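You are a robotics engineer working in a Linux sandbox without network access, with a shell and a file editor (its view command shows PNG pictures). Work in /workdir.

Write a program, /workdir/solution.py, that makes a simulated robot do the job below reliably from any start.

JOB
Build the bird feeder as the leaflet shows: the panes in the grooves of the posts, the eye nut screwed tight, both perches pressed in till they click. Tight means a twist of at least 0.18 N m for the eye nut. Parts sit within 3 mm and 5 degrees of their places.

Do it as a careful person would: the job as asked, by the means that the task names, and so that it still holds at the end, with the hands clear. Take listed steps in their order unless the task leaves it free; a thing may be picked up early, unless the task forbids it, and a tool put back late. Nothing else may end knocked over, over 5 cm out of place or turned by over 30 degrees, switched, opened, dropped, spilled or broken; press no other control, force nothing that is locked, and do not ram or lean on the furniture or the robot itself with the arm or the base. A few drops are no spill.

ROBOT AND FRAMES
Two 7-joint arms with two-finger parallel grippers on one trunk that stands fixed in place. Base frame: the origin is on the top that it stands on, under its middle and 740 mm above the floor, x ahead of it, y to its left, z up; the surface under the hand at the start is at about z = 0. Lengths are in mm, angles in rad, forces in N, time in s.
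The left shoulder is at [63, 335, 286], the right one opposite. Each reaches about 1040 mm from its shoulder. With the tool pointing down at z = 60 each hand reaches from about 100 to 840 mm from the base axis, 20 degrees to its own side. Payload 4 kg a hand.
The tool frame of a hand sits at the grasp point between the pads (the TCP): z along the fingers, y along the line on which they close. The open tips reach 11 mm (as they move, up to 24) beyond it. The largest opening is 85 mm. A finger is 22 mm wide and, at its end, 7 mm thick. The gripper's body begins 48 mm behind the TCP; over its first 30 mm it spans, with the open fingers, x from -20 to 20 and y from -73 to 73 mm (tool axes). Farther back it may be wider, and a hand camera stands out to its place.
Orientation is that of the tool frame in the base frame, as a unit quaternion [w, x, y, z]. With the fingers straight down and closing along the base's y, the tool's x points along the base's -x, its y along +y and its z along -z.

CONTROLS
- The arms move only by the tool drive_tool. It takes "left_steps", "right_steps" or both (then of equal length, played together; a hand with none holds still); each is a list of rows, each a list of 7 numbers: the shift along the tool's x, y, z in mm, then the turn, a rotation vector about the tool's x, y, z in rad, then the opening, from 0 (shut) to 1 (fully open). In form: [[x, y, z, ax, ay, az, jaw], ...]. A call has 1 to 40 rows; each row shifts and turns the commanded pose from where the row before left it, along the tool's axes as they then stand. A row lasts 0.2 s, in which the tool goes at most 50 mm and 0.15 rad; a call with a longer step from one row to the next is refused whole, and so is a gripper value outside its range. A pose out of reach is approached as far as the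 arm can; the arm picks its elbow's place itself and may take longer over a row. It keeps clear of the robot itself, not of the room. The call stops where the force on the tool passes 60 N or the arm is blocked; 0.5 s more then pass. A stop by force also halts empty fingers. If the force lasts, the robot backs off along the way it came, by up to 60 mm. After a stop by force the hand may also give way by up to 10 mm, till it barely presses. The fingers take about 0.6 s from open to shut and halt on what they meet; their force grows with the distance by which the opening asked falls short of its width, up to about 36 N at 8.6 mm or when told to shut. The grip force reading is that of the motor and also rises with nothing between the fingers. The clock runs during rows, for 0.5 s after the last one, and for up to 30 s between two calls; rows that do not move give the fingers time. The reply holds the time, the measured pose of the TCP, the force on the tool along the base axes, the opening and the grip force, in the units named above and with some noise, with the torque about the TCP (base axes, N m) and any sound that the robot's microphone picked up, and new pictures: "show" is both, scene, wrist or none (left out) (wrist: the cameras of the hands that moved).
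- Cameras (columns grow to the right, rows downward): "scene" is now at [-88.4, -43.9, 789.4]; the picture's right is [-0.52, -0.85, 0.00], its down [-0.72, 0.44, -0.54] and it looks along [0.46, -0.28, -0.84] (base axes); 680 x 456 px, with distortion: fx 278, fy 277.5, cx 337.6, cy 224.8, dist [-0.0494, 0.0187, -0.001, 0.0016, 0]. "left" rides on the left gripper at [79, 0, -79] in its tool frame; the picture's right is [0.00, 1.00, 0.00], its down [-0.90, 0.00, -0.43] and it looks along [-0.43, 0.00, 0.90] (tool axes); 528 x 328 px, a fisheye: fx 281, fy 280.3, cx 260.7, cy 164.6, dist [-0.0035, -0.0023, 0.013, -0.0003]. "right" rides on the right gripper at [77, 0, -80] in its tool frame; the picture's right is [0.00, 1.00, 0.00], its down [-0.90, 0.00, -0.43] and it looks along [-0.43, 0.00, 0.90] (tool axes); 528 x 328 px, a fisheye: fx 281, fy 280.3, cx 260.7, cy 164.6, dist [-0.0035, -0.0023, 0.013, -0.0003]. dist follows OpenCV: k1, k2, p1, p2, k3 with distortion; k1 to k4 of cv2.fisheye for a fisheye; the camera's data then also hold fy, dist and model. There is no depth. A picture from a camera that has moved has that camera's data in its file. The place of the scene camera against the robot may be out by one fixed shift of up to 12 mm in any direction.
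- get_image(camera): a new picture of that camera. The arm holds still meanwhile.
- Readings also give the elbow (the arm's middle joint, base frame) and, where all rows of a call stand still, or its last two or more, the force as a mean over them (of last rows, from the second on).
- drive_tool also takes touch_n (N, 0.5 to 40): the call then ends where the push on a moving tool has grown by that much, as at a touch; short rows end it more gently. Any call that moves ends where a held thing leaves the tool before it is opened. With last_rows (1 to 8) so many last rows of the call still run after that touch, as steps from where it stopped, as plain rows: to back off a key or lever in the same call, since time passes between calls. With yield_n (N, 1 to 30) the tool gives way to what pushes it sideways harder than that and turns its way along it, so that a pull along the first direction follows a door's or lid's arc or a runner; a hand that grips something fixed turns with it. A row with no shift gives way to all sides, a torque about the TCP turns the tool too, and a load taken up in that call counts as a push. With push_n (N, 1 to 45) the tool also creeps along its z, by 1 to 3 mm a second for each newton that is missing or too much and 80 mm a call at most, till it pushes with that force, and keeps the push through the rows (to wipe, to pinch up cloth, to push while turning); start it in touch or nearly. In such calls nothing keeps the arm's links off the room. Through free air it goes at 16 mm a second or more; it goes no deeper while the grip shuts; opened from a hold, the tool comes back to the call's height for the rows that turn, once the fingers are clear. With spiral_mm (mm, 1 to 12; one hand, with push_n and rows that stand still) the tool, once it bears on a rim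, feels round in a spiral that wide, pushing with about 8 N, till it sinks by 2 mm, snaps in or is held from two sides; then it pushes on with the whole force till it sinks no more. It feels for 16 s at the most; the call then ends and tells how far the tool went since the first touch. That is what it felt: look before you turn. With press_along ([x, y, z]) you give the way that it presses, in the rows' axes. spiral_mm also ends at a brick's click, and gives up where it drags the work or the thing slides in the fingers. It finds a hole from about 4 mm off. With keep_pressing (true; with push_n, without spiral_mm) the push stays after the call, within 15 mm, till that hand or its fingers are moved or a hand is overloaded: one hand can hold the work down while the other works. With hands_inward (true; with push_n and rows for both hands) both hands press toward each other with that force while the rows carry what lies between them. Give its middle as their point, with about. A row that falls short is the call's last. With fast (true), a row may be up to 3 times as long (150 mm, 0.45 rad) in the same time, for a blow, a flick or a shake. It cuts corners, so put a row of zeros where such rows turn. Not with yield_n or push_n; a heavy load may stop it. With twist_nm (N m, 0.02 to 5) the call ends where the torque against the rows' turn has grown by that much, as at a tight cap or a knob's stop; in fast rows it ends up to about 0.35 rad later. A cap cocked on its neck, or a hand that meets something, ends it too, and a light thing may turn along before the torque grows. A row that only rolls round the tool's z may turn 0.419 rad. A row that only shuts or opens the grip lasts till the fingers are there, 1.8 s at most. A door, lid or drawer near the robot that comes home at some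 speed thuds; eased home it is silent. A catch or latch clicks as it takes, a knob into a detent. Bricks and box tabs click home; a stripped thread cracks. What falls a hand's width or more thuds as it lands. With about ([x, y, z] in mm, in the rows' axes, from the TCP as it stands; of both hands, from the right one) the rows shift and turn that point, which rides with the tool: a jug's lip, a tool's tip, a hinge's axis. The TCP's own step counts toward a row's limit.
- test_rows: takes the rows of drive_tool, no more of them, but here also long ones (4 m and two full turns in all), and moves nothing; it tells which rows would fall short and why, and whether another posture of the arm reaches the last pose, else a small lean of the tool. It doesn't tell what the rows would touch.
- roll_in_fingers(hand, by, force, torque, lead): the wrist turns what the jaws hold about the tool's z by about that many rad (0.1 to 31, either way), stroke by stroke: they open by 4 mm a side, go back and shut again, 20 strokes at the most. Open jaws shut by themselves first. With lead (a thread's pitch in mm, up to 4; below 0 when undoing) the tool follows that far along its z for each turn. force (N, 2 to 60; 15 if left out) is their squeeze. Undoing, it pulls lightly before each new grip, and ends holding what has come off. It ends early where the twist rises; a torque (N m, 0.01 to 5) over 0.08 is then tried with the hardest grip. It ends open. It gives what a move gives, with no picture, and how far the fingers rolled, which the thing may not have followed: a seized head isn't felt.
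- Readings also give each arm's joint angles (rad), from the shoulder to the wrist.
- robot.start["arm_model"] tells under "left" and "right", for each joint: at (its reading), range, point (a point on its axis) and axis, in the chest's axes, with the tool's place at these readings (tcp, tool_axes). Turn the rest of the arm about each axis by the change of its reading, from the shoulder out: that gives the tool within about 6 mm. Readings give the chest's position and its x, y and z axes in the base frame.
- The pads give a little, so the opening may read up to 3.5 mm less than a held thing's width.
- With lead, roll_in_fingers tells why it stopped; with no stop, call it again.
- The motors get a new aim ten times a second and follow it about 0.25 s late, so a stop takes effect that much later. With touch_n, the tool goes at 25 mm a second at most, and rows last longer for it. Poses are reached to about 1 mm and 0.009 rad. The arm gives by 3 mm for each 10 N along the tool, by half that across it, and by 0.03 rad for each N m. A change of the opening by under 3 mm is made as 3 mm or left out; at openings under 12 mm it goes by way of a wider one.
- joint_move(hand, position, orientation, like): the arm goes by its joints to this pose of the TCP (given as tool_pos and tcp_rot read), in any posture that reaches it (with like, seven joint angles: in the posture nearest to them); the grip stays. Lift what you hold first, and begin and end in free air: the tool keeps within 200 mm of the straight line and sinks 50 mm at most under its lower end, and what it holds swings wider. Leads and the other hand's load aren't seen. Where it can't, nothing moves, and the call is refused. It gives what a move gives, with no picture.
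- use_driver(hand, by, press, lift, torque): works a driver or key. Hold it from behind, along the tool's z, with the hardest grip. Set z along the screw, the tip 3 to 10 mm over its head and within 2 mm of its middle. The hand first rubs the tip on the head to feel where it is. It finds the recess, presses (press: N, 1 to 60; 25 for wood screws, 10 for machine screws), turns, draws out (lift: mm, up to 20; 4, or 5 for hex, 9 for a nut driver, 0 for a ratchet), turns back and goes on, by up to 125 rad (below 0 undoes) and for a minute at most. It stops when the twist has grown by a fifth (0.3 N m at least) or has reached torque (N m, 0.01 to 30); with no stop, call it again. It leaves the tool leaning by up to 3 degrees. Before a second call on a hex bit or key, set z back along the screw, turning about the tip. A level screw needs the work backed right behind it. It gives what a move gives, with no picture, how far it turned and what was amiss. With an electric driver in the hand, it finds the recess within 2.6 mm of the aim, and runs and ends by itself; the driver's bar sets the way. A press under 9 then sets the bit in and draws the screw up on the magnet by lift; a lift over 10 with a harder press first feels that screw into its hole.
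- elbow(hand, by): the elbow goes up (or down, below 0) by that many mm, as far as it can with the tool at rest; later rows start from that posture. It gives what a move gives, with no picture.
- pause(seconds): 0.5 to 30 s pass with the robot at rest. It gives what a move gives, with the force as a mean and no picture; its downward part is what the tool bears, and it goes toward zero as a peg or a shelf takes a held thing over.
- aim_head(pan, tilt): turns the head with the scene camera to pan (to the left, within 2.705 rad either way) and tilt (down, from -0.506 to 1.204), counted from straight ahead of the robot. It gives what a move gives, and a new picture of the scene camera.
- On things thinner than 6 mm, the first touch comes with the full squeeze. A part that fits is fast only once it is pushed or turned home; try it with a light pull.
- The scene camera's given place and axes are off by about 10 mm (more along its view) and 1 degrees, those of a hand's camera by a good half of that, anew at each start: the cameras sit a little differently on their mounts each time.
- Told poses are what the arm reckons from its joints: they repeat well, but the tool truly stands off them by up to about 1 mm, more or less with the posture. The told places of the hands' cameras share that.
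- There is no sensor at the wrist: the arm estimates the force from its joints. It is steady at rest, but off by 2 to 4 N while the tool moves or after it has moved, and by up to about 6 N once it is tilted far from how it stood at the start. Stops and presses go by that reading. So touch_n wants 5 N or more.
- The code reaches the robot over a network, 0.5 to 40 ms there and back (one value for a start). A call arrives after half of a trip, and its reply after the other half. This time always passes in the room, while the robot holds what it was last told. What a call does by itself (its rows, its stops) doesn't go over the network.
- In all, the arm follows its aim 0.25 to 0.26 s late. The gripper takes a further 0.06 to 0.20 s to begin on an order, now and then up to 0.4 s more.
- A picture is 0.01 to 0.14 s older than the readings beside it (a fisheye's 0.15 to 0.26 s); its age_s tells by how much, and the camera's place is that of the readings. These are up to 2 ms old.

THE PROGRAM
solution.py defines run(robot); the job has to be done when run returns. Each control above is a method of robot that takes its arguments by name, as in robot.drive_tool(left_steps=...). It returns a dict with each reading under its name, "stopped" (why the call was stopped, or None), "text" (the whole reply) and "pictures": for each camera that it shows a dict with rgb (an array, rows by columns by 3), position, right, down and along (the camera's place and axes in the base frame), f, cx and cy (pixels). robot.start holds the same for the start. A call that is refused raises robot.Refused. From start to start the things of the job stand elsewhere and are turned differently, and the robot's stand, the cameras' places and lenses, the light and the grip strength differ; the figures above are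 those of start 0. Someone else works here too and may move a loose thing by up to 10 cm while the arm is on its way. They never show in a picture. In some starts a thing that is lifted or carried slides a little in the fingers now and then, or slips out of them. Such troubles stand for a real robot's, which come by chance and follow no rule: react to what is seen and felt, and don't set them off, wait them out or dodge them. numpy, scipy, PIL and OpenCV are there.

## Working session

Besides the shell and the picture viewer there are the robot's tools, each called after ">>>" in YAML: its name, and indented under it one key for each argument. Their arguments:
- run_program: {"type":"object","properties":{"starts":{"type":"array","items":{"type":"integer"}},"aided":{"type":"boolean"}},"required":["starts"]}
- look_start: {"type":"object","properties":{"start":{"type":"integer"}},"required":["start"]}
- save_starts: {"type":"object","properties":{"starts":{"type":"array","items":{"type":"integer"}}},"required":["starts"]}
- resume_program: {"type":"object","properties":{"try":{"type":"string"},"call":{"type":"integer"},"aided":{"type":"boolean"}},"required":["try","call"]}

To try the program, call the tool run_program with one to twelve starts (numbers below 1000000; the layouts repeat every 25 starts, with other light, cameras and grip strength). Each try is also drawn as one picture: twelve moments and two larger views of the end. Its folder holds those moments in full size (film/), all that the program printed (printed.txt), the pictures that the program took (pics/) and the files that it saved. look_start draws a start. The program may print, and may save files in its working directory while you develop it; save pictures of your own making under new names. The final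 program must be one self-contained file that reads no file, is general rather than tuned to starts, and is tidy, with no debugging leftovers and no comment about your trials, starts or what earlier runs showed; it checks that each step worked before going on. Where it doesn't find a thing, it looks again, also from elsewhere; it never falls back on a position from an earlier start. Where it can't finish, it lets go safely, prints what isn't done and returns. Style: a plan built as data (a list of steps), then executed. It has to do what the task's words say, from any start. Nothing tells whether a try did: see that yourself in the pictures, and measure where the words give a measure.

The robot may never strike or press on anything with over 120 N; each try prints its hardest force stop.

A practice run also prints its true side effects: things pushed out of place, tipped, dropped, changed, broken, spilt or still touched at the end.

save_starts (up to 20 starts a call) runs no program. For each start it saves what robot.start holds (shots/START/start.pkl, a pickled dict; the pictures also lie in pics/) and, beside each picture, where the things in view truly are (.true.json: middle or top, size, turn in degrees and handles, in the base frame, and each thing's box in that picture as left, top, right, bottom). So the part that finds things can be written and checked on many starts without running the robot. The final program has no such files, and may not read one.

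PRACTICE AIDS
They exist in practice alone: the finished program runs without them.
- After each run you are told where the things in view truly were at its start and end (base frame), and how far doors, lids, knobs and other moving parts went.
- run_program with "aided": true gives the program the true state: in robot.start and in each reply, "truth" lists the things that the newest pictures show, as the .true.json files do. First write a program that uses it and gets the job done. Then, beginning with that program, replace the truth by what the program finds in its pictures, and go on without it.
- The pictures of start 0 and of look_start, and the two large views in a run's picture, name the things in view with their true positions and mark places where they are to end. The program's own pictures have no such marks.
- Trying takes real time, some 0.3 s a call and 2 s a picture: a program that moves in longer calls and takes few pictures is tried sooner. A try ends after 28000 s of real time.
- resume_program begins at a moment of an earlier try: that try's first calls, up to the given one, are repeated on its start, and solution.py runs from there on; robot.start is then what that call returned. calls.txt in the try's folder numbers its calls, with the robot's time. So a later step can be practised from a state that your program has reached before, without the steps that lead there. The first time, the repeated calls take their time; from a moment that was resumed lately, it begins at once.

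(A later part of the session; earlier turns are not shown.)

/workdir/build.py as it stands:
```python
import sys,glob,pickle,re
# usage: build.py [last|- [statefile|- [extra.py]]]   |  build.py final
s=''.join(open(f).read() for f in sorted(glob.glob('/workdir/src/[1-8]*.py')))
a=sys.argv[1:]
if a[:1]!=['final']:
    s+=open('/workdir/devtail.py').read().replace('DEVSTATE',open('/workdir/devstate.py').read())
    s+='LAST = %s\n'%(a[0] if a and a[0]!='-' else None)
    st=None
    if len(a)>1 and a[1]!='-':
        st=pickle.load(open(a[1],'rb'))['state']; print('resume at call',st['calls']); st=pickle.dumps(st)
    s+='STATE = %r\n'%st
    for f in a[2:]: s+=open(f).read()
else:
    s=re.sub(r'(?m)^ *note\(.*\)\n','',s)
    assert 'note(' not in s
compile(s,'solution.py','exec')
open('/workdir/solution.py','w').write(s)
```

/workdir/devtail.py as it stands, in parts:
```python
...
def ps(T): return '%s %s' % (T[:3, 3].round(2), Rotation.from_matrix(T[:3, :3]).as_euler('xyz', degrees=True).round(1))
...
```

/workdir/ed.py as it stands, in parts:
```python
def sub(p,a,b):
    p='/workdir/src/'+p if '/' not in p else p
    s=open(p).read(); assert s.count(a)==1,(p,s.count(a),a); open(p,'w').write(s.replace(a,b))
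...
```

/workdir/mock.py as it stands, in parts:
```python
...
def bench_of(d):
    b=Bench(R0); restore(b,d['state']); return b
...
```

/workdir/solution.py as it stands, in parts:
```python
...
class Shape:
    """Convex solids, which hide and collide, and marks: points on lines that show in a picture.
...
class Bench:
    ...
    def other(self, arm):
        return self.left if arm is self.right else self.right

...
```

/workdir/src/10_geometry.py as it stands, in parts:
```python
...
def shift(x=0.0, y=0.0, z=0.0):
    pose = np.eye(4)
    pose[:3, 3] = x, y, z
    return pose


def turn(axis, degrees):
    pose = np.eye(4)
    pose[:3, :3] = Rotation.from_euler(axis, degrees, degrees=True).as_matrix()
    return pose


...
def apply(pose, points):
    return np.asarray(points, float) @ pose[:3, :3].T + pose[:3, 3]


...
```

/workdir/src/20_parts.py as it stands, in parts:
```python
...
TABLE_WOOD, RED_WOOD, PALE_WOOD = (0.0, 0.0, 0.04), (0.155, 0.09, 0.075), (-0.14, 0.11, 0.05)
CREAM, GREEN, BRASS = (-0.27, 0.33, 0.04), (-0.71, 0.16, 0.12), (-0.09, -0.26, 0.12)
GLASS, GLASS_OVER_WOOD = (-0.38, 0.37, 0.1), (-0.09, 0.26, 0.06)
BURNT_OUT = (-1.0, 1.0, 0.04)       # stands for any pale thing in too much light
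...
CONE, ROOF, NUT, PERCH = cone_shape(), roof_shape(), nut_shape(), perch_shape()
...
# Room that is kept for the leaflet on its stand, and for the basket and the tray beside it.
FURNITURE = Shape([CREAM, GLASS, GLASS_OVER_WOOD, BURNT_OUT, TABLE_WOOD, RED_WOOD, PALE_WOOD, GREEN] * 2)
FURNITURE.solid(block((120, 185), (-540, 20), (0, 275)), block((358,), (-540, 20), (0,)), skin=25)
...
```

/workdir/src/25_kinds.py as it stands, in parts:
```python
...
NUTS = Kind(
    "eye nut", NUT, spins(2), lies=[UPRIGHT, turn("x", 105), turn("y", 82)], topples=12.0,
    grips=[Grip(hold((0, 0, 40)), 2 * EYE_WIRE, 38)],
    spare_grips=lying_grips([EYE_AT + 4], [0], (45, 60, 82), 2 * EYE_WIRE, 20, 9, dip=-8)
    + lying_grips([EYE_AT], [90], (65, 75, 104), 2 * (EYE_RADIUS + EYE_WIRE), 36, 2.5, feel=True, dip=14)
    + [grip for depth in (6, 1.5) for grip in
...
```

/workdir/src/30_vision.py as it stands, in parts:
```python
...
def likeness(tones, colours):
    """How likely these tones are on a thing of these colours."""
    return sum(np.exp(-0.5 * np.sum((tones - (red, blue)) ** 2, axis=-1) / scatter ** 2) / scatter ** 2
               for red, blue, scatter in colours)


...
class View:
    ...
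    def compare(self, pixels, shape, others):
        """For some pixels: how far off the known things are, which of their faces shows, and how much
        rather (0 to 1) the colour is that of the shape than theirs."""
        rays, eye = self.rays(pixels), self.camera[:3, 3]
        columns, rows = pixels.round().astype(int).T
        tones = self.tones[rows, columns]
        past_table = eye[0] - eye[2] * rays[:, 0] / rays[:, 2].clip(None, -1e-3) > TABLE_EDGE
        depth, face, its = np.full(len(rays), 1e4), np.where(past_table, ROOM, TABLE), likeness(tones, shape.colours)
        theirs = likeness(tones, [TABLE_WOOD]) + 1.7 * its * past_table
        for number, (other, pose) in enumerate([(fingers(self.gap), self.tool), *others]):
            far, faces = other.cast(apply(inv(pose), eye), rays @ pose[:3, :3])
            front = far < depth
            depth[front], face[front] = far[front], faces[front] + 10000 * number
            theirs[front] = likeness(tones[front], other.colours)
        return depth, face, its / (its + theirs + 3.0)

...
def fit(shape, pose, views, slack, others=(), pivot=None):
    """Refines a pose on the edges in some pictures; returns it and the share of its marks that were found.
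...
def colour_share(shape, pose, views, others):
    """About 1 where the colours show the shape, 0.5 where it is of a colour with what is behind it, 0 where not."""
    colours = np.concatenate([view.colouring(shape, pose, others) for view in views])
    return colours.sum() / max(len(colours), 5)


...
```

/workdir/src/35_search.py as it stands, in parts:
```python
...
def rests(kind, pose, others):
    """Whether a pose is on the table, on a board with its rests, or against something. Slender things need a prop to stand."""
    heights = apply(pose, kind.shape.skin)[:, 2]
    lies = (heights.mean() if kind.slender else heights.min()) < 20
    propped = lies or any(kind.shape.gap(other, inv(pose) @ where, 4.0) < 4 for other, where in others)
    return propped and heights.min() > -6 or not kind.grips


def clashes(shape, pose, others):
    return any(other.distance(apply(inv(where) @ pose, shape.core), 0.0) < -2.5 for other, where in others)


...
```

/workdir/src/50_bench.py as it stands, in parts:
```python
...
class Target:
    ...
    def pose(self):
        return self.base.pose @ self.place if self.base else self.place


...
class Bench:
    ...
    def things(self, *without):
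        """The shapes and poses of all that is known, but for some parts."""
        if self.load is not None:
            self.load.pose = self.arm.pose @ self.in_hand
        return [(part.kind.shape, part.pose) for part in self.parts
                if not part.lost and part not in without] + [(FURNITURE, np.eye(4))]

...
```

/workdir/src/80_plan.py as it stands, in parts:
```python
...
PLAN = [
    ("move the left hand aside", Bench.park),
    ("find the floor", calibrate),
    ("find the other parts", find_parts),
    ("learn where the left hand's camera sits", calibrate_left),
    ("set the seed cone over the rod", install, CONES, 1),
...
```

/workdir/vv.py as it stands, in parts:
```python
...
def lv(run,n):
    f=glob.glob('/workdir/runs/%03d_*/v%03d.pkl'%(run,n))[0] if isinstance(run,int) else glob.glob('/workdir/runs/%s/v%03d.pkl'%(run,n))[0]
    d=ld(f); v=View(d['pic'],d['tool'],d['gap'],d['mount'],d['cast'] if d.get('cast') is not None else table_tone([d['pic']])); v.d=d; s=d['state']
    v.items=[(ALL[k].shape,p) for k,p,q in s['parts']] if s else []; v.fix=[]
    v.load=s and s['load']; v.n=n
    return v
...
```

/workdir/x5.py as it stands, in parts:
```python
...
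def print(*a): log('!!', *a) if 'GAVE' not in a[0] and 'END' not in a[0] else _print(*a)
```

```bash
cd /workdir && cat src/70_steps.py src/80_plan.py; cat devtail.py devstate.py x5.py x5a.py lg.sh
```

```text
# ---------------------------------------------------------------- the steps

def straighten(bench):
    """Pushes leaning posts upright with the side of the shut fingers."""
    arm = bench.use(bench.right)
    for _ in range(3):
        pushes = [(post, axis, lean) for post in bench.built(POSTS)
                  for axis, lean in enumerate(lean_of(post)) if abs(lean) > 1.4]
        for post, axis, lean in pushes:
            way = -np.sign(lean) * bench.floor.pose[:3, axis]
            top = apply(bench.floor.pose @ nearest_seat(post), (0, 0, POST_LENGTH + fingertip(0) - 9))
            aside = bench.floor.pose[:3, 1 - axis] * lean_of(post)[1 - axis]
            ends = [upright(top + aside - way * (POST_HALF + 10.7), heading(way) + yaw) for yaw in (0, 180)]
            end = min(ends, key=arm.strain)
            start = shift(*(-way * (abs(lean) + 5))) @ end
            if min(bench.room(tool, 0, bench.fixtures(post), 2.0) for tool in (start, end)) > 1:
                arm.grip(0)
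                bench.travel(start)
                note("push", axis, lean, arm.move(end, step=1.5, touch_n=10), arm.force)
                arm.move(start, raised(start, 20), step=10.0)
        if not pushes:
            return
        gauge_posts(bench, sight_from_above(bench, bench.floor.middle))


def install(bench, kind, count):
    """Sees to it that so many parts of a kind are in their seats."""
    for _ in range(7):
        if bench.load and bench.floor.lost and not bench.load.kind.slender:
            put_back(bench)
        find_parts(bench, kind, RACKS if kind.slender else BOARDS)
        if bench.unchecked:
            inspect(bench)
        for part in bench.loose(kind):
            if part is not bench.load and is_seated(bench, part):
                part.seat = inv(bench.floor.pose) @ part.pose
        if len(bench.built(kind)) >= count:
            return
        if bench.load is None:
            if kind in (PANES, ROOFS):
                straighten(bench)
            take(bench, kind)
        place(bench)
    raise Trouble(f"the {kind.name} is not in yet")


def turn_nut(bench, nut):
    """Screws the nut down in half turns and, once it drags, in small steps. Returns the twist that it took last,
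    which is what the reading falls by as the fingers open."""
    arm, grip, axis = bench.arm, NUTS.grips[0], bench.floor.pose[:2, 3]
    yaw, drags, twists = STROKE_END + (heading(nut.pose[:3, 0]) - STROKE_END) % 180, False, [0.0]
    arm.opening = grip.opening
    bench.travel(upright((*axis, EYE_LEVEL + 30), yaw))
    while twists[-1] < 1.8 * TIGHT and min(twists[-3:]) < 1.25 * TIGHT:
        yaw += 180 * (yaw < STROKE_END + (-20 if drags else 10))
        tool = upright((*axis, EYE_LEVEL), yaw)
        arm.move(tool, step=6.0)
        arm.move(tool)
        arm.grip(0)
        if not holds(arm, grip) or len(twists) > 45:
            raise Trouble("the eye nut does not get tight")
        stopped = screw(arm, 11, 19) if drags else screw(arm, yaw - STROKE_END, 13, twist_nm=0.25)
        held, yaw = arm.moment[2], arm.posture(arm.pose)[6]
        note("stroke", bool(stopped), yaw, held, arm.pose[:3, 3] - tool[:3, 3], arm.force, arm.gap)
        bench.put(nut, shift(*axis, ROOF_TOP + 1) @ turn("z", yaw))
        arm.grip(grip.opening)
        twists.append(held - arm.moment[2])
        note("twist", twists[-1])
        drags = bool(stopped) or twists[-1] > 0.07
    return twists[-1]


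def tighten(bench):
    install(bench, NUTS, 1)
    arm = bench.use(bench.right)
    nut = bench.unchecked = bench.built(NUTS)[0]
    try:
        twist_taken = turn_nut(bench, nut)
    finally:
        arm.grip(NUTS.grips[0].opening)
        arm.move(raised(arm.aim, 35), step=12.0)
    inspect(bench)
    if nut.seat[2, 3] > ROOF_TOP + 2.5:
        raise Trouble("the eye nut binds before it is down")
    print(f"The eye nut took a twist of {twist_taken:.2f} N m.")


def fingertips_on(bench, perch):
    """Picks a hand, and a pose in which its shut fingertips bear on a perch near its middle."""
    obstacles, best = bench.fixtures(perch), (-np.inf, None)
    for _ in map(bench.use, (bench.left, bench.right)):
        for roll, spin, lean, x in itertools.product((0, 15, -15, 30, -30), spins(2), (0, 30, -30, 42, -42, 55, -55),
                                                     (0, 15, -15, 30, -30)):
            tips = hold((x, 0, PERCH_RADIUS), lean=lean, reach=reach_for(0, 0, lean))
            tool, toll = bench.floor.pose @ nearest_seat(perch) @ spin @ turn("x", roll) @ tips, 0.15 * abs(roll)
            merit = suitability(bench, tool, Grip(tips, 0, 0), obstacles, 10.0, best[0] + toll) - toll
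            best = (merit, tool) if merit > best[0] else best
        note("press", bench.arm.side, *best)
        if best[1] is not None:
            return best[1]
    raise Trouble("the fingertips do not get at the perch")


def snapped(bench):
    return any("snap" in sound for sound in bench.sounds)


def click_in(bench, count):
    """Presses the perch that lies loose in its notches, harder and harder till it snaps."""
    install(bench, PERCHES, count)
    for perch in bench.built(PERCHES):
        if not perch.fast and not snapped(bench):
            tool, arm = fingertips_on(bench, perch), bench.arm
            arm.grip(0)
            bench.travel(raised(tool, 10))
            bench.unchecked = perch
            arm.move(raised(tool, -5), step=1.5, touch_n=6)
            note("touch", (arm.pose - tool)[:3, 3], arm.force)
            for force in (15, 25, 35, 45):
                if not snapped(bench) and arm.error(tool) < 5:
                    arm.press(-UP, force)
                    note("pressed", force, (arm.pose - tool)[:3, 3], arm.force)
            arm.move(raised(tool, 10), step=3.0)
            if not snapped(bench):
                raise Trouble("the perch did not click")
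        perch.fast = True
    if bench.unchecked:
        inspect(bench)


def withdraw(bench):
    bench.use(bench.other(bench.arm))
    bench.park()


def empty_hand(bench):
    """Puts the load back or, failing that, down on whatever is under it."""
    arm = bench.arm
    if bench.load:
        try:
            put_back(bench)
        except Trouble:
            arm.move(raised(arm.aim, -arm.aim[2, 3]), step=5.0, touch_n=6)
            arm.grip(bench.grip.opening)
            bench.load = None


# ---------------------------------------------------------------- the plan

PLAN = [
    ("move the left hand aside", Bench.park),
    ("find the floor", calibrate),
    ("find the other parts", find_parts),
    ("learn where the left hand's camera sits", calibrate_left),
    ("set the seed cone over the rod", install, CONES, 1),
    *((f"set post {count} in its socket", install, POSTS, count) for count in (1, 2, 3, 4)),
    *((f"slide pane {count} into its grooves", install, PANES, count) for count in (1, 2, 3, 4)),
    ("set the roof on", install, ROOFS, 1),
    ("start the eye nut on the rod", install, NUTS, 1),
    ("screw the eye nut tight", tighten),
    ("lay perch 1 in its notches", install, PERCHES, 1),
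    ("press perch 1 in", click_in, 1),
    ("lay perch 2 in its notches", install, PERCHES, 2),
    ("press perch 2 in", click_in, 2),
]
PATIENCE = 10       # with the troubles of one step


def carry_out(bench, title, action, *arguments):
    patience = PATIENCE
    while patience > 0:
        try:
            action(bench, *arguments)
            return True
        except Trouble as trouble:
            print(f"{title}: {trouble}")
            patience -= trouble.weight
            if isinstance(trouble, Dropped) and bench.load:
                bench.things()
                bench.load.lost, bench.load = True, None
    return False


def run(robot):
    bench = Bench(robot)
    undone = list(PLAN)
    while undone and carry_out(bench, *undone[0]):
        undone.pop(0)
    carry_out(bench, "set down what the hand holds", empty_hand)
    carry_out(bench, "take the hands away", withdraw)
    print("Not done: " + "; ".join(title for title, *_ in undone) if undone else "The bird feeder is built.")


# ---- DEV
import pickle, time as _time, builtins, traceback
DEV = dict(n=0, calls=0, truth=None, t=0, step=0)
np.set_printoptions(precision=2, suppress=True, linewidth=200)
_LOG = open('log.txt', 'w')
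def log(*a): builtins.print(*a, file=_LOG, flush=True)
def print(*a, last=[None]):
    log('!!', *a)
    if a != last[0]: builtins.print(*a)
    last[0] = a
def ps(T): return '%s %s' % (T[:3, 3].round(2), Rotation.from_matrix(T[:3, :3]).as_euler('xyz', degrees=True).round(1))
def note(what, *a):
    if what in ("seen", "held"):
        part, pose, share, views = a[:4]
        if pose is None: return log('   %s %s: none' % (what, part.kind.name))
        d = untwist(inv(part.pose) @ nearest_turn(part.kind, pose, part.pose))
        return log('   %s %s v%s %.2f moved %s %s -> %s' % (what, part.kind.name, [v.n for v in views], share, d[:3], np.degrees(d[3:]).round(1), ps(pose)), *np.round(a[4:], 1))
    log('  ', what, *[ps(x) if getattr(x, 'shape', 0) == (4, 4) else np.array(x).round(1).tolist() if isinstance(x, list) else round(x, 2) if isinstance(x, float) else x for x in a])
class Spy:
    def __init__(s, r): s._r = r; s.start = r.start; s.Refused = r.Refused
    def __getattr__(s, k):
        f = getattr(s._r, k)
        def g(**kw):
            o = f(**kw); DEV['calls'] += 1; DEV['t'] = o.get('t', DEV.get('t'))
            if o.get('truth'): DEV['truth'] = o['truth']
            x = [l for l in o['text'].split('\n') if any(w in l.lower() for w in ('sound', 'heard', 'click', 'thud', 'stop', 'short'))]
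            x = [l for l in x if 'changed by as much as was asked' not in l]
            if x: log('      [%d t%.0f]' % (DEV['calls'], DEV['t']), ' | '.join(x))
            return o
        return g
_picture = Arm.picture
def _pic(self):
    v = _picture(self); v.n = DEV['n']; DEV['n'] += 1
    pickle.dump(dict(pic=self.reply['pictures'][self.side], tool=v.tool, gap=v.gap, mount=self.mount.copy(), cast=self.cast, truth=self.reply.get('truth'), call=DEV['calls'], side=self.side, state=state(DEV['bench'])), open('v%03d.pkl' % v.n, 'wb'))
    return v
Arm.picture = _pic
DEVSTATE
def run(robot):
    robot = Spy(robot); bench = DEV['bench'] = Bench(robot)
    first = 0
    if STATE is not None:
        s = pickle.loads(STATE); restore(bench, s); first = s['step']; DEV.update(calls=s['calls'], n=s['n'])
    try:
        for i, step in list(enumerate(PLAN))[first:LAST]:
            DEV['step'] = i
            log('STEP', i, step[0], 'after call', DEV['calls'], 't', DEV.get('t'), 'cpu %.0f' % _time.process_time())
            pickle.dump(dict(state=state(bench)), open('s%02d.pkl' % i, 'wb'))
            if not carry_out(bench, *step):
                print('GAVE UP at', i, step[0]); bench.arm.picture(); break
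        else:
            DEV['step'] = i + 1; pickle.dump(dict(state=state(bench)), open('s%02d.pkl' % (i + 1), 'wb')); print('END after call', DEV['calls'], 'cpu %.0f' % _time.process_time())
        if LAST is None:
            carry_out(bench, "set down what the hand holds", empty_hand); carry_out(bench, "take the hands away", withdraw)
    except Exception:
        log(traceback.format_exc()); builtins.print('CRASH', traceback.format_exc()[-600:])
ALL = [FLOORS, CONES, POSTS, PANES, ROOFS, NUTS, PERCHES, RACKS, BOARDS]
def state(b):
    b.things(); ix = lambda p: None if p is None else b.parts.index(p); cp = lambda x: None if x is None else x.copy(); t = b.target
    return dict(parts=[(ALL.index(p.kind), p.pose.copy(), cp(p.seat)) for p in b.parts if not p.lost], all=[(p.pose.copy(), p.lost, cp(p.seat), cp(p.home)) for p in b.parts],
                load=ix(b.load), in_hand=b.in_hand, unchecked=ix(b.unchecked), side=b.arm.side, grip=b.grip and (b.grip.pose, b.grip.width, b.grip.opening, b.grip.feel), target=t and (ix(t.base), t.place, t.entry, t.short),
                arms=[(a.mount.copy(), a.cast, a.opening, a.aim, a.landings, a.pose, a.gap) for a in (b.right, b.left)], fast=[p.fast for p in b.parts], sounds=list(b.sounds), calls=DEV['calls'], n=DEV['n'], step=DEV['step'])
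def restore(b, s):
    for p, q in zip(b.parts, s['all']): p.pose, p.lost, p.seat, p.home = q
    at = lambda i: None if i is None else b.parts[i]
    for p, f in zip(b.parts, s.get('fast', ())): p.fast = f
    b.arm = getattr(b, s.get('side', 'right')); b.sounds[:] = s.get('sounds', [])
    b.load, b.in_hand, b.unchecked = at(s['load']), s['in_hand'], at(s['unchecked'])
    b.grip = s['grip'] and Grip(*s['grip']); b.target = s['target'] and Target(at(s['target'][0]), *s['target'][1:])
    for a, q in zip((b.right, b.left), s['arms']):
        a.mount[:], a.cast, a.opening, a.aim, a.landings, a.pose, a.gap = q
        if a.cast is not None: a.first_pictures = [None] * 3

# practice only: let go of the load part of the way through its first carry
at_feeder = lambda bench, part: part.home is not None
_drive = Bench.drive; _done = set(); _rng = []
def _dropping(self, arm, route):
    part = self.load
    if self.laden(arm) and route and id(part) not in _done:
        _done.add(id(part))
        if not _rng: _rng.append(np.random.default_rng(int(abs(self.right.mount).sum() * 1e4) + SEED))
        if _rng[0].random() < ODDS.get(part.kind.name, 0):
            poses = [arm.aim]
            for g in route: poses += arm.between(poses[-1], g, 15.0)
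            k = _rng[0].integers(1, len(poses))
            arm.follow(poses[1:k + 1]); arm.grip(min(85, self.grip.width + 14)); arm.play(np.zeros((4, 6))); arm.grip(0)
            log('INJECT', part.kind.name, k, len(poses), ps(arm.pose @ self.in_hand))
            raise Dropped("INJECTED")
    return _drive(self, arm, route)
Bench.drive = _dropping
_print = print
def print(*a): log('!!', *a) if 'GAVE' not in a[0] and 'END' not in a[0] else _print(*a)
SEED = 0; ODDS = {'post': 0.5, 'pane': 1}
# lg.sh dir: brief story
grep -h "^STEP\|^!!\|INJECT \| grip \|gripped\|lowered\|spiral\|push\|Traceback" runs/$1/log.txt | grep -v INJECTED | sed 's/ after call.*//; s/^!! [^:]*:/!!/; s/  */ /g; s/^\(STEP [0-9]*\).*/\n\1/; s/\(grip\) 3.0 \(.\)[a-z]* \([^ ]* [^ ]*\).*/\1 \2 \3/; s/\(gripped [^ ]*\).*/\1/; s/\(lowered [^ ]*\).*/\1/' | grep -v "grip 0.0" | uniq -c | sed 's/^ *1 //; s/^ *//' | tr '\n' ';' | sed 's/;;/\n/g' | cut -c1-${2:-900}; echo
```

```bash
cd /workdir && cat ed.py && python3 - <<'E'
from ed import *
sub('src/20_parts.py','''FURNITURE = Shape([CREAM, GLASS, GLASS_OVER_WOOD, BURNT_OUT, TABLE_WOOD, RED_WOOD, PALE_WOOD, GREEN] * 2)''','''FURNITURE = Shape([CREAM, GLASS, GLASS_OVER_WOOD, BURNT_OUT, TABLE_WOOD, RED_WOOD, PALE_WOOD, GREEN] * 2)''')
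E
python3 build.py final && wc solution.py && awk 'length>130' solution.py | wc -l; grep -n "FURNITURE" src/*.py
```

```text
def sub(p,a,b):
    p='/workdir/src/'+p if '/' not in p else p
    s=open(p).read(); assert s.count(a)==1,(p,s.count(a),a); open(p,'w').write(s.replace(a,b))
def cut(p,a,b,new):
    p='/workdir/src/'+p; s=open(p).read(); i=s.index(a); j=s.index(b,i) if b else len(s); open(p,'w').write(s[:i]+new+s[j:])
  2145  13438 104554 solution.py
3
src/20_parts.py:180:FURNITURE = Shape([CREAM, GLASS, GLASS_OVER_WOOD, BURNT_OUT, TABLE_WOOD, RED_WOOD, PALE_WOOD, GREEN] * 2)
src/20_parts.py:181:FURNITURE.solid(block((120, 185), (-540, 20), (0, 275)), block((358,), (-540, 20), (0,)), skin=25)
src/20_parts.py:182:FURNITURE.solid(block((120, 415), (-845, -657), (0, 100)), skin=25).solid(block((130, 425), (250, 380), (0, 48)), skin=25)
src/50_bench.py:77:                if not part.lost and part not in without] + [(FURNITURE, np.eye(4))]
```

```bash
cd /workdir && python3 - <<'E'
from ed import *
sub('20_parts.py','''FURNITURE = Shape([CREAM, GLASS, GLASS_OVER_WOOD, BURNT_OUT, TABLE_WOOD, RED_WOOD, PALE_WOOD, GREEN] * 2)''','''FURNITURE = Shape([CREAM, GLASS, TABLE_WOOD])''')
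sub('30_vision.py','''            theirs[front] = likeness(tones[front], other.colours)
''','''            theirs[front] = likeness(tones[front], other.colours) + 2 * its[front] * (other is FURNITURE)
''')
sub('30_vision.py','''        rather (0 to 1) the colour is that of the shape than theirs."""''','''        rather (0 to 1) the colour is that of the shape than theirs. The room and the leaflet may have any colour."""''')
E
python3 build.py final && awk 'length>130' solution.py; cat t15.py; ls runs | tail -8
```

```text
    shape.solid(square(h, TENON), square(h, POST_LENGTH)).solid(square(4, 0), square(TENON_HALF, 3), square(TENON_HALF, TENON + 1))
    spare_grips=[Grip(hold((0, 0, 57), lean=lean, reach=reach_for(2 * KNOB_HALF, 9, lean)), 2 * KNOB_HALF, 52) for lean in (25, -25)]
        self.edges = {width: np.array([np.maximum(cv2.GaussianBlur(cv2.dilate(edge, np.ones((width, width))), (0, 0), 0.4 * width),
# search test on real drops: t15.py dirs
from mock import *
import re; VERB[0]=False
K={k.name:k for k in ALL}; cases=[]
for run in sys.argv[1:]:
    L=open('runs/%s/log.txt'%run).read().split('\n')
    for i,l in enumerate(L):
        if 'INJECTED' in l or 'slipped out' in l:
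            m=next(filter(None,(re.match(r'\s+seen .* v(\[.*?\])',x) for x in L[i:])),None)
            if m: cases.append((run,eval(m.group(1))))
def one(c):
    V=[lv(c[0],n) for n in c[1]]; b=bench_of(V[-1].d); p=[p for p in b.parts if p.lost][0]; O=b.things(p); out=[]
    T=[t for v in V for t in v.d['truth'] if t['name'].endswith(p.kind.name) and all(np.linalg.norm(t['centre']-q.middle)>8 for q in b.parts if q is not p and q.kind is p.kind)]
    if not T: return '%s %s %s not in view'%(*c,p.kind.name)
    spot=np.clip(p.middle,(430,-700,0),(620,300,0)); t=time.time()
    for k in range(3):
        Q,s=recognise(p.kind,guesses(p.kind,V,O,spot,200,True),V,(3,3,3),O,True)
        out.append('-' if Q is None else '%.2f/%.0f'%(s,np.linalg.norm(replace(p,pose=Q).middle-T[0]['centre'])))
    return '%s %d %s %s %s %s %.0fs'%(c[0],c[1][0],p.kind.name,T[0]['centre'],T[0].get('tilt'),' '.join(out),(time.time()-t)/3)
from multiprocessing import Pool
print('\n'.join(Pool(2).map(one,cases,1)))
021_start2
022_start1
022_start7
023_start1
023_start7
024_start3
025_start4
025_start5
```

>>> run_program:
  starts: [34,36]

```text
start 34: the program ran to its end; ended at 806 s after 366 calls; force stops 0; side effects: none; picture: runs/026_start34/film.png
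truly, at the start (base frame, mm): bird feeder floor middle [527.0, -226.0, 101.0], turned 91.0 degrees; seed cone middle [636.0, -35.0, 28.0], turned 89.0 degrees; grooved post middle [618.0, -584.0, 76.0], turned 90.0 degrees; feeder pane middle [415.0, -425.0, 58.0], turned 90.0 degrees; grooved post middle [618.0, -519.0, 76.0], turned 90.0 degrees; feeder pane middle [415.0, -549.0, 58.0], turned 90.0 degrees; grooved post middle [618.0, -454.0, 76.0], turned -180.0 degrees; feeder pane middle [515.0, -425.0, 58.0], turned 90.0 degrees; grooved post middle [618.0, -389.0, 76.0], turned 0.0 degrees; feeder pane middle [515.0, -549.0, 58.0], turned 90.0 degrees; feeder roof middle [473.0, 97.0, 42.0], turned 89.0 degrees; eye nut middle [501.0, -44.0, 27.0], turned 89.0 degrees; round perch middle [603.0, 100.0, 21.0], turned 89.0 degrees; round perch middle [653.0, 100.0, 21.0], turned 89.0 degrees; cream parts board middle [532.0, 56.0, 11.0], turned 89.0 degrees; leaflet middle [245.0, -233.0, 133.0], turned 89.0 degrees
truly, at the end (base frame, mm): bird feeder floor middle [529.0, -227.0, 101.0], turned 91.0 degrees; seed cone middle [528.0, -227.0, 38.0], turned -177.0 degrees; grooved post middle [483.0, -273.0, 67.0], turned 3.0 degrees; feeder pane middle [575.0, -227.0, 80.0], turned 91.0 degrees; grooved post middle [575.0, -272.0, 67.0], turned 91.0 degrees; feeder pane middle [530.0, -273.0, 80.0], turned -180.0 degrees; grooved post middle [574.0, -180.0, 67.0], turned -178.0 degrees; grooved post middle [482.0, -181.0, 67.0], turned -89.0 degrees; feeder pane middle [482.0, -227.0, 80.0], turned -89.0 degrees; feeder roof middle [529.0, -227.0, 161.0], turned 91.0 degrees; eye nut middle [529.0, -227.0, 214.0], turned 49.0 degrees; round perch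 middle [421.0, -228.0, 27.0], turned 91.0 degrees; round perch middle [637.0, -225.0, 27.0], turned 91.0 degrees; scrap tray middle [280.0, 315.0, 23.0], turned 90.0 degrees; teal t-shirt middle [264.0, -746.0, 44.0], its own corners (two of the hem, then the upper outer ends) [[257.0, -748.0, 33.0], [251.0, -743.0, 7.0], [325.0, -756.0, 6.0], [181.0, -777.0, 6.0]], the middle of its top edge [262.0, -804.0, 7.0], 15% lying open; splint basket middle [270.0, -752.0, 28.0], turned 90.0 degrees
The eye nut took a twist of 0.37 N m.
The bird feeder is built.

start 36: the program ran to its end; ended at 915 s after 445 calls; force stops 0; side effects: none; picture: runs/026_start36/film.png
truly, at the start (base frame, mm): bird feeder floor middle [511.0, -220.0, 101.0], turned 92.0 degrees; seed cone middle [638.0, -33.0, 28.0], turned 86.0 degrees; grooved post middle [637.0, -576.0, 76.0], turned 92.0 degrees; feeder pane middle [430.0, -422.0, 58.0], turned 92.0 degrees; grooved post middle [635.0, -511.0, 76.0], turned 92.0 degrees; feeder pane middle [433.0, -546.0, 58.0], turned 92.0 degrees; grooved post middle [633.0, -446.0, 76.0], turned -178.0 degrees; feeder pane middle [530.0, -420.0, 58.0], turned 92.0 degrees; grooved post middle [631.0, -381.0, 76.0], turned 2.0 degrees; feeder pane middle [533.0, -544.0, 58.0], turned 92.0 degrees; feeder roof middle [481.0, 107.0, 42.0], turned 86.0 degrees; eye nut middle [502.0, -35.0, 27.0], turned 86.0 degrees; round perch middle [612.0, 103.0, 21.0], turned 86.0 degrees; round perch middle [662.0, 100.0, 21.0], turned 86.0 degrees; leaflet middle [247.0, -287.0, 133.0], turned 86.0 degrees; cream parts board middle [529.0, -482.0, 13.0], turned 92.0 degrees
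truly, at the end (base frame, mm): bird feeder floor middle [513.0, -219.0, 101.0], turned 92.0 degrees; seed cone middle [513.0, -219.0, 38.0], turned 75.0 degrees; grooved post middle [469.0, -267.0, 67.0], turned 2.0 degrees; feeder pane middle [559.0, -218.0, 80.0], turned -88.0 degrees; grooved post middle [561.0, -264.0, 67.0], turned 92.0 degrees; feeder pane middle [515.0, -266.0, 80.0], turned -178.0 degrees; grooved post middle [557.0, -171.0, 67.0], turned -178.0 degrees; feeder pane middle [511.0, -173.0, 80.0], turned -178.0 degrees; grooved post middle [466.0, -175.0, 67.0], turned -88.0 degrees; feeder pane middle [467.0, -221.0, 80.0], turned 92.0 degrees; feeder roof middle [514.0, -219.0, 161.0], turned 93.0 degrees; eye nut middle [513.0, -219.0, 214.0], turned 49.0 degrees; round perch middle [621.0, -215.0, 27.0], turned 92.0 degrees; round perch middle [405.0, -223.0, 27.0], turned 92.0 degrees; scrap tray middle [280.0, 315.0, 23.0], turned 90.0 degrees; teal t-shirt middle [264.0, -745.0, 44.0], its own corners (two of the hem, then the upper outer ends) [[257.0, -748.0, 33.0], [251.0, -743.0, 7.0], [325.0, -756.0, 6.0], [181.0, -777.0, 6.0]], the middle of its top edge [262.0, -804.0, 7.0], 15% lying open
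set the seed cone over the rod: the seed cone is not where it was seen
The eye nut took a twist of 0.38 N m.
The bird feeder is built.
```

View /workdir/runs/026_start36/film.png

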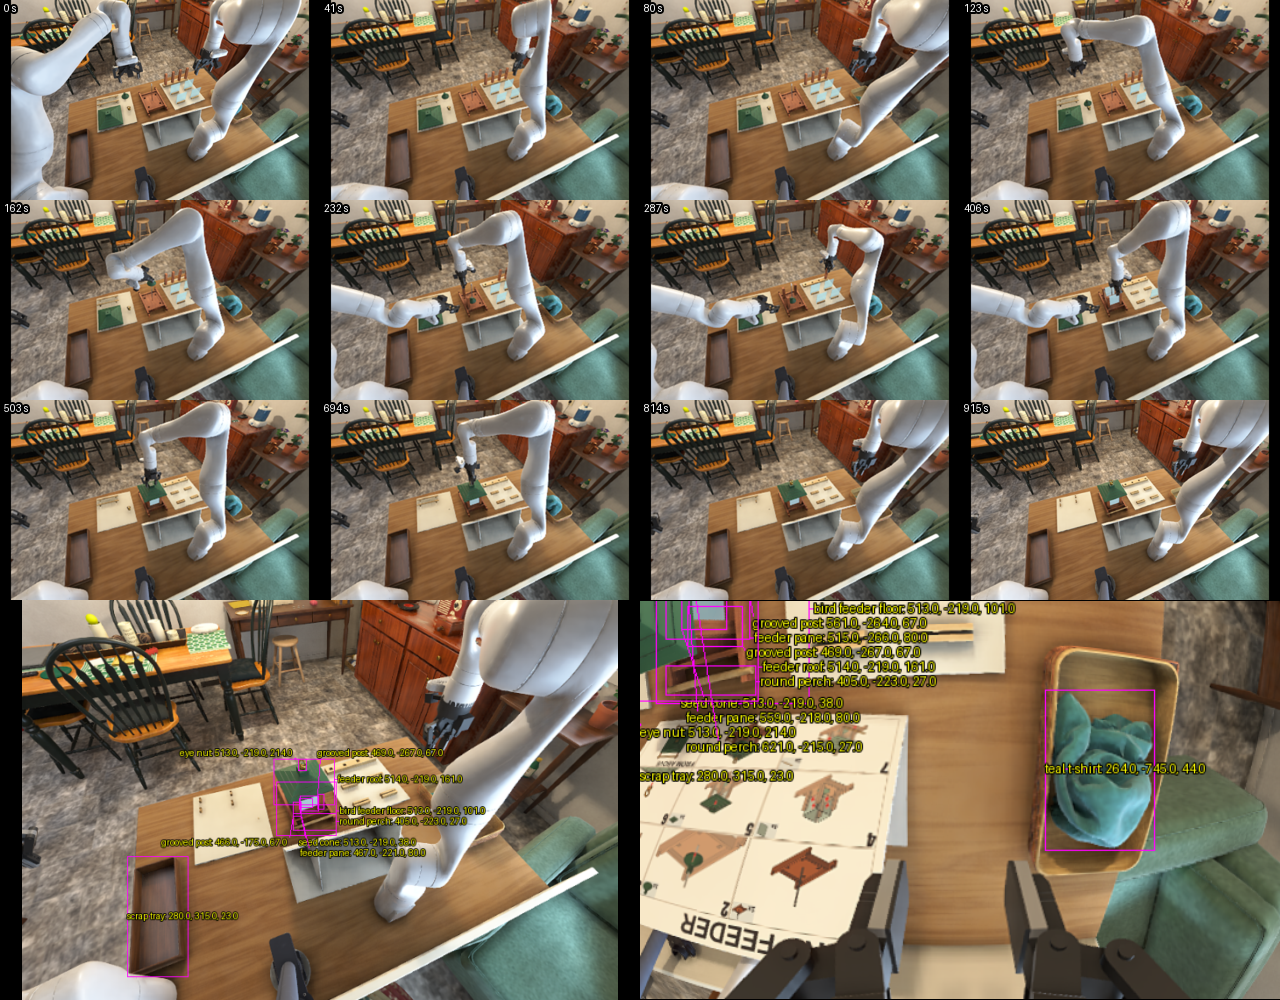

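```bash
cd /workdir && rm -rf old/src_ctx8a && cp -r src old/src_ctx8a; cat runs/026_start36/calls.txt | head -20; ls runs/026_start36/ runs/026_start36/pics | head -20
```

```text
1 5.4 s drive_tool
2 8.2 s drive_tool
3 9.0 s drive_tool
4 13.1 s drive_tool
5 13.8 s drive_tool
6 17.9 s drive_tool
7 18.6 s drive_tool
8 22.0 s drive_tool
9 22.8 s drive_tool
10 24.1 s drive_tool
11 24.8 s drive_tool
12 28.0 s drive_tool
13 28.7 s drive_tool
14 32.0 s drive_tool
15 32.7 s drive_tool
16 35.9 s drive_tool
17 36.7 s drive_tool
18 41.0 s drive_tool
19 41.7 s drive_tool
20 45.8 s drive_tool
runs/026_start36/:
calls.txt
film
film.png
pics
printed.txt
solution.py

runs/026_start36/pics:
000_left.json
000_left.png
000_right.json
000_right.png
000_scene.json
000_scene.png
004_right.json
004_right.png
007_right.json
007_right.png
009_right.json
```

```bash
cd /workdir && cat > x5a.py <<'E'
SEED = 0; ODDS = {'roof': 1, 'eye nut': 1, 'perch': 1}
PLAN[15] = ("skip", lambda b: None)
E
python3 build.py - runs/023_start1/s13.pkl x5.py x5a.py
```

```text
resume at call 199
```

>>> resume_program:
  try: "023_start1"
  call: 199
  aided: true

```text
start 1: the program ran to its end; ended at 1028 s after 234 calls; force stops 0; side effects: none; picture: runs/027_start1/film.png
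truly, at the start (base frame, mm): bird feeder floor middle [543.0, -229.0, 101.0], turned 95.0 degrees; seed cone middle [637.0, -48.0, 28.0], turned 87.0 degrees; grooved post middle [635.0, -613.0, 76.0], turned 90.0 degrees; feeder pane middle [432.0, -453.0, 58.0], turned 90.0 degrees; grooved post middle [635.0, -548.0, 76.0], turned 90.0 degrees; feeder pane middle [432.0, -577.0, 58.0], turned 90.0 degrees; grooved post middle [635.0, -483.0, 76.0], turned 180.0 degrees; feeder pane middle [532.0, -453.0, 58.0], turned 90.0 degrees; grooved post middle [635.0, -418.0, 76.0], turned 0.0 degrees; feeder pane middle [532.0, -577.0, 58.0], turned 90.0 degrees; feeder roof middle [480.0, 90.0, 42.0], turned 87.0 degrees; eye nut middle [502.0, -51.0, 27.0], turned 87.0 degrees; round perch middle [610.0, 88.0, 21.0], turned 87.0 degrees; round perch middle [660.0, 85.0, 21.0], turned 87.0 degrees; leaflet middle [255.0, -225.0, 133.0], turned 89.0 degrees; cream parts board middle [537.0, 47.0, 11.0], turned 87.0 degrees
truly, at the end (base frame, mm): bird feeder floor middle [543.0, -230.0, 101.0], turned 95.0 degrees; seed cone middle [543.0, -230.0, 38.0], turned -159.0 degrees; grooved post middle [500.0, -280.0, 68.0], turned 5.0 degrees; feeder pane middle [588.0, -226.0, 80.0], turned -85.0 degrees; grooved post middle [592.0, -272.0, 68.0], turned 95.0 degrees; feeder pane middle [546.0, -276.0, 80.0], turned -175.0 degrees; grooved post middle [585.0, -181.0, 68.0], turned -175.0 degrees; feeder pane middle [538.0, -185.0, 80.0], turned -176.0 degrees; grooved post middle [493.0, -188.0, 68.0], turned -85.0 degrees; feeder pane middle [497.0, -234.0, 80.0], turned 95.0 degrees; feeder roof middle [542.0, -230.0, 161.0], turned 94.0 degrees; eye nut middle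 [543.0, -230.0, 220.0], turned -75.0 degrees; round perch middle [610.0, 88.0, 21.0], turned 87.0 degrees; round perch middle [660.0, 85.0, 21.0], turned 87.0 degrees; scrap tray middle [280.0, 315.0, 23.0], turned 90.0 degrees; teal t-shirt middle [264.0, -746.0, 44.0], its own corners (two of the hem, then the upper outer ends) [[257.0, -748.0, 33.0], [251.0, -743.0, 7.0], [325.0, -756.0, 6.0], [181.0, -777.0, 6.0]], the middle of its top edge [262.0, -804.0, 7.0], 15% lying open
GAVE UP at 14 start the eye nut on the rod
```

```bash
cd /workdir && sh lg.sh 027_start1 1500; grep -n "INJECT \|seen eye\|inspected\|held eye\|entered\|^!!" runs/027_start1/log.txt | cut -c1-200 | tail -50
```

```text
;STEP 13;grip r 5.83 0;gripped 34.0;INJECT roof 17 34 [ 517.94 -104.96 182.32] [ 0.1 0. -178.6];grip r 5.64 0;gripped 34.0;lowered 0.86
STEP 14;grip r 5.99 0;gripped 5.5;INJECT eye nut 26 30 [ 542.15 -232.07 254.55] [ 0. -0. 124.7];9 !! the eye nut is not to be seen;!! GAVE UP at 14 start the eye nut on the rod;

62:   seen eye nut: none
63:   seen eye nut v[97, 98, 99] 0.24 moved [-200.08   31.79 -229.09] [14.2  5.3 75.4] -> [ 629.91 -414.56   25.37] [  13.5   -4.2 -159.9]
65:   seen eye nut: none
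66:   seen eye nut: none
70:   seen eye nut: none
71:   seen eye nut: none
72:!! start the eye nut on the rod: the eye nut is not to be seen
74:   seen eye nut: none
75:   seen eye nut: none
77:   seen eye nut: none
78:   seen eye nut: none
82:   seen eye nut: none
83:   seen eye nut: none
84:!! start the eye nut on the rod: the eye nut is not to be seen
86:   seen eye nut: none
87:   seen eye nut: none
89:   seen eye nut: none
90:   seen eye nut: none
94:   seen eye nut: none
95:   seen eye nut: none
96:!! start the eye nut on the rod: the eye nut is not to be seen
98:   seen eye nut: none
99:   seen eye nut: none
101:   seen eye nut: none
102:   seen eye nut v[127, 128, 129] 0.08 moved [-205.32   34.03 -229.95] [-17.1   7.9 -15.1] -> [ 631.06 -420.14   24.51] [ 18.   -5.4 -71.4]
106:   seen eye nut: none
107:   seen eye nut: none
108:!! start the eye nut on the rod: the eye nut is not to be seen
110:   seen eye nut: none
111:   seen eye nut: none
113:   seen eye nut: none
114:   seen eye nut: none
118:   seen eye nut: none
119:   seen eye nut: none
120:!! start the eye nut on the rod: the eye nut is not to be seen
122:   seen eye nut: none
123:   seen eye nut v[142, 143, 144] 0.12 moved [-207.13   28.74 -223.78] [15.7 23.3 50. ] -> [ 636.44 -418.61   30.68] [ 23.9  13.4 178.5]
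125:   seen eye nut: none
126:   seen eye nut: none
130:   seen eye nut: none
131:   seen eye nut: none
132:!! start the eye nut on the rod: the eye nut is not to be seen
134:   seen eye nut: none
135:   seen eye nut: none
137:   seen eye nut: none
138:   seen eye nut: none
142:   seen eye nut: none
143:   seen eye nut: none
144:!! start the eye nut on the rod: the eye nut is not to be seen
145:!! GAVE UP at 14 start the eye nut on the rod
```

```bash
cd /workdir && sed -n 40,62p runs/027_start1/log.txt | cut -c1-200; cat vv.py; cat mock.py
```

```text
   seen board with the rack v[82, 83, 84] 0.97 moved [ 0.16  0.11 -0.33] [-0.2 -0.1 -0.1] -> [ 529.57 -515.66    0.07] [-0.2 -0.   0.1]
   seen eye nut: none
   seen eye nut v[82, 83, 84] 0.06 moved [-311.93  105.27 -225.2 ] [-20.3  25.1  -6.1] -> [ 633.22 -548.34   29.21] [ 22.9 -23.3 -66.3]
   seen plain board v[85, 86, 87] 1.00 moved [ 0.48  0.41 -0.11] [-0.1  0.1 -0.1] -> [537.06  46.67   0.31] [-0.  0. -3.]
   seen perch v[85, 86, 87] 0.92 moved [ 0.85 -0.1  -0.48] [ 0.  -0.  -0.1] -> [610.55  89.11  19.57] [ 0.   0.1 86.9]
   seen perch v[85, 86, 87] 0.86 moved [ 0.6  -0.13  0.05] [ 0.   0.7 -0.3] -> [660.74  86.16  19.77] [-0.   0.6 86.8]
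   seen eye nut: none
   seen eye nut: none
!! start the eye nut on the rod: the eye nut is not to be seen
   seen floor v[88, 89, 90] 0.83 moved [ 0.53  0.56 -0.39] [-0.  -0.   0.2] -> [ 542.21 -230.83   -0.1 ] [-0.1 -0.   4.6]
   seen eye nut: none
   seen eye nut: none
   seen board with the rack v[91, 92, 93] 0.97 moved [ 0.02 -0.17  0.09] [0.1 0.  0. ] -> [ 529.59 -515.83    0.16] [-0.1 -0.   0.1]
   seen eye nut: none
   seen eye nut: none
   seen plain board v[94, 95, 96] 1.00 moved [-0.12 -0.29  0.19] [ 0. -0.  0.] -> [536.93  46.39   0.5 ] [-0. -0. -3.]
   seen perch v[94, 95, 96] 0.91 moved [-1.21  0.32  0.93] [-0.   0.5  0.1] -> [610.17  87.92  20.5 ] [ 0.   0.7 87. ]
   seen perch v[94, 95, 96] 0.88 moved [-0.44  0.25  0.25] [ 0.   0.1 -0. ] -> [660.47  85.73  20.02] [-0.   0.7 86.8]
   seen eye nut: none
   seen eye nut: none
!! start the eye nut on the rod: the eye nut is not to be seen
   seen floor v[97, 98, 99] 0.84 moved [-0.15  0.08  0.08] [ 0.  0. -0.] -> [ 542.05 -230.76   -0.02] [-0.1 -0.   4.6]
   seen eye nut: none
from dev import *
ALL = [FLOORS, CONES, POSTS, PANES, ROOFS, NUTS, PERCHES, RACKS, BOARDS]
def lv(run,n):
    f=glob.glob('/workdir/runs/%03d_*/v%03d.pkl'%(run,n))[0] if isinstance(run,int) else glob.glob('/workdir/runs/%s/v%03d.pkl'%(run,n))[0]
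    d=ld(f); v=View(d['pic'],d['tool'],d['gap'],d['mount'],d['cast'] if d.get('cast') is not None else table_tone([d['pic']])); v.d=d; s=d['state']
    v.items=[(ALL[k].shape,p) for k,p,q in s['parts']] if s else []; v.fix=[]
    v.load=s and s['load']; v.n=n
    return v
def raw(v,sc=1,label=True):
    im=cv2.resize(v.rgb[:,:,::-1].clip(0,255).astype(np.uint8),None,fx=sc,fy=sc,interpolation=cv2.INTER_CUBIC)
    if label: cv2.putText(im,str(v.n),(4,14),0,0.5,(0,255,255),1)
    return im
if __name__=='__main__':
    run=sys.argv[1]; run=int(run) if run.isdigit() else run; sc=float(sys.argv[2]); ims=[]
    for a in sys.argv[3:]:
        v=lv(run,int(a.rstrip('o')))
        ims.append(show(v,v.items+v.fix,sc,crop=False) if a.endswith('o') else raw(v,sc))
    sheet(ims)
from tr import *
DEV=dict(calls=0,n=0,step=0)
exec(open('/workdir/devstate.py').read())
import dev
def note(what,*a):
    if VERB[0]: print('  ',what,*[ps(x) if getattr(x,'shape',0)==(4,4) else x if not isinstance(x,(Part,list)) else '' for x in a])
VERB=[True]; dev.note=note
class R0:
    start=ld('/workdir/shots/0/start.pkl')
def bench_of(d):
    b=Bench(R0); restore(b,d['state']); return b
def truth_bench(s):
    V,T=load(s); b=Bench(R0); K=dict(floor=FLOORS,cone=CONES,post=POSTS,pane=PANES,roof=ROOFS,nut=NUTS,perch=PERCHES,rack=RACKS,tray=BOARDS)
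    for k,P in T:
        p=[p for p in b.parts if p.kind is K[k] and p.lost][0]; p.pose=p.home=P; p.lost=False
    b.left.pose=b.left.aim=b.left.parked; b.arm.pose=b.arm.aim=V[13].tool
    return b
def go(b,T):
    o=b.other(b.arm); o.pose=o.aim=o.parked
    r=b.route(b.arm,T,14.0); m=''
    if r is None: r=b.route(b.arm,T,6.0); m='m6' if r else 'NOROUTE'
    b.arm.pose=b.arm.aim=T; return m
def simulate(b,kind):
    parts=sorted(b.loose(kind),key=lambda p:(p.pose is not p.home,np.linalg.norm(p.middle-b.floor.middle)))
    G=(seats,homes,lay_bys,turnabouts); L=list(itertools.product(G,parts,kind.hands))
    if os.environ.get('ORDER')=='B': L.sort(key=lambda x:x[1].pose is x[1].home)
    for goals,part,side in L:
        b.arm=getattr(b,side); c=choose_grip(b,part,goals(b,part))
        if c: break
    else: return None,'NOGRIP'
    g,P,tg=c; was=part.pose is part.home; part.pose=P; b.arm.opening=b.arm.gap=g.opening; o=[go(b,backed_off(P@g.pose))]
    b.load,b.grip,b.in_hand,b.target=part,g,inv(g.pose),tg; b.arm.gap=g.width; b.arm.pose=b.arm.aim=raised(P@g.pose,30)
    o.append(go(b,raised(mouth_of(b),HOVER)@g.pose)); b.load=None; part.pose=tg.pose
    if tg.base is b.floor: part.seat=tg.place
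    if tg.base is None:
        up=part.pose[2,:3]; flat=max(((kind.lies[0]@spin)[2,:3] for spin in spins(4)),key=lambda w:w@up)
        if angle_between(up,flat)>kind.topples+1: flat=max(((lie@spin)[2,:3] for lie in kind.lies for spin in spins(24)),key=lambda w:w@up)
        R=part.pose@twist(np.r_[0,0,0,unit(np.cross(flat,up))*np.radians(angle_between(flat,up))]); part.pose=raised(R,-apply(R,kind.shape.skin)[:,2].min())
    b.arm.gap=g.opening; b.arm.pose=b.arm.aim=backed_off(raised(tg.pose,tg.short)@g.pose,35)
    return was,'%s:%s%d%s'%(goals.__name__[:4],side[0],([*kind.grips,*kind.spare_grips]).index(g),''.join(o))
if __name__=='__main__':
    VERB[0]=len(sys.argv)==2
    for s in ([int(a) for a in sys.argv[1:]] or S12):
        b=truth_bench(s); t=time.time()
        print(s,*[simulate(b,kind)[1].replace('seat:','') for kind in [CONES]+[POSTS]*4+[PANES]*4+[ROOFS,NUTS,PERCHES,PERCHES]],'%.0fs'%(time.time()-t),flush=True)
```

```bash
cd /workdir && export OMP_NUM_THREADS=1 && python3 vv.py 027_start1 1 88 89 90 && cat > t16.py <<'E'
from mock import *
V=[lv('027_start1',n) for n in (88,89,90)]; b=bench_of(V[-1].d); p=[p for p in b.parts if p.lost][0]; O=b.things(p)
for yaw in range(0,180,20):
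    P=b.floor.pose@shift(z=200)@turn('z',yaw)
    Q,s=fit(NUT,P,V,(1.5,1.5,1,1,1,20),O,shift(*apply(P,(0,0,19))))
    print(yaw,ps(Q),round(s,2),round(colour_share(NUT,Q,V,O),2),rests(NUTS,Q,O),clashes(NUT,Q,O))
E
python3 t16.py
```

```text
0 [ 541.57 -231.18  200.29] rpy [-0.07 -0.04  4.45] 0.0 0.0 True False
20 [ 541.57 -231.18  200.29] rpy [-0.08 -0.01 24.45] 0.0 0.0 True False
40 [ 541.57 -231.18  200.29] rpy [-0.08  0.02 44.45] 0.0 0.0 True False
60 [ 541.57 -231.18  200.29] rpy [-0.07  0.04 64.45] 0.0 0.0 True False
80 [ 541.57 -231.18  200.29] rpy [-0.05  0.06 84.45] 0.0 0.0 True False
100 [ 541.57 -231.18  200.29] rpy [ -0.03   0.08 104.45] 0.0 0.0 True False
120 [ 541.57 -231.18  200.29] rpy [  0.     0.08 124.45] 0.0 0.0 True False
140 [ 541.57 -231.18  200.29] rpy [  0.03   0.08 144.45] 0.0 0.0 True False
160 [ 541.57 -231.18  200.29] rpy [  0.05   0.06 164.45] 0.0 0.0 True False
```

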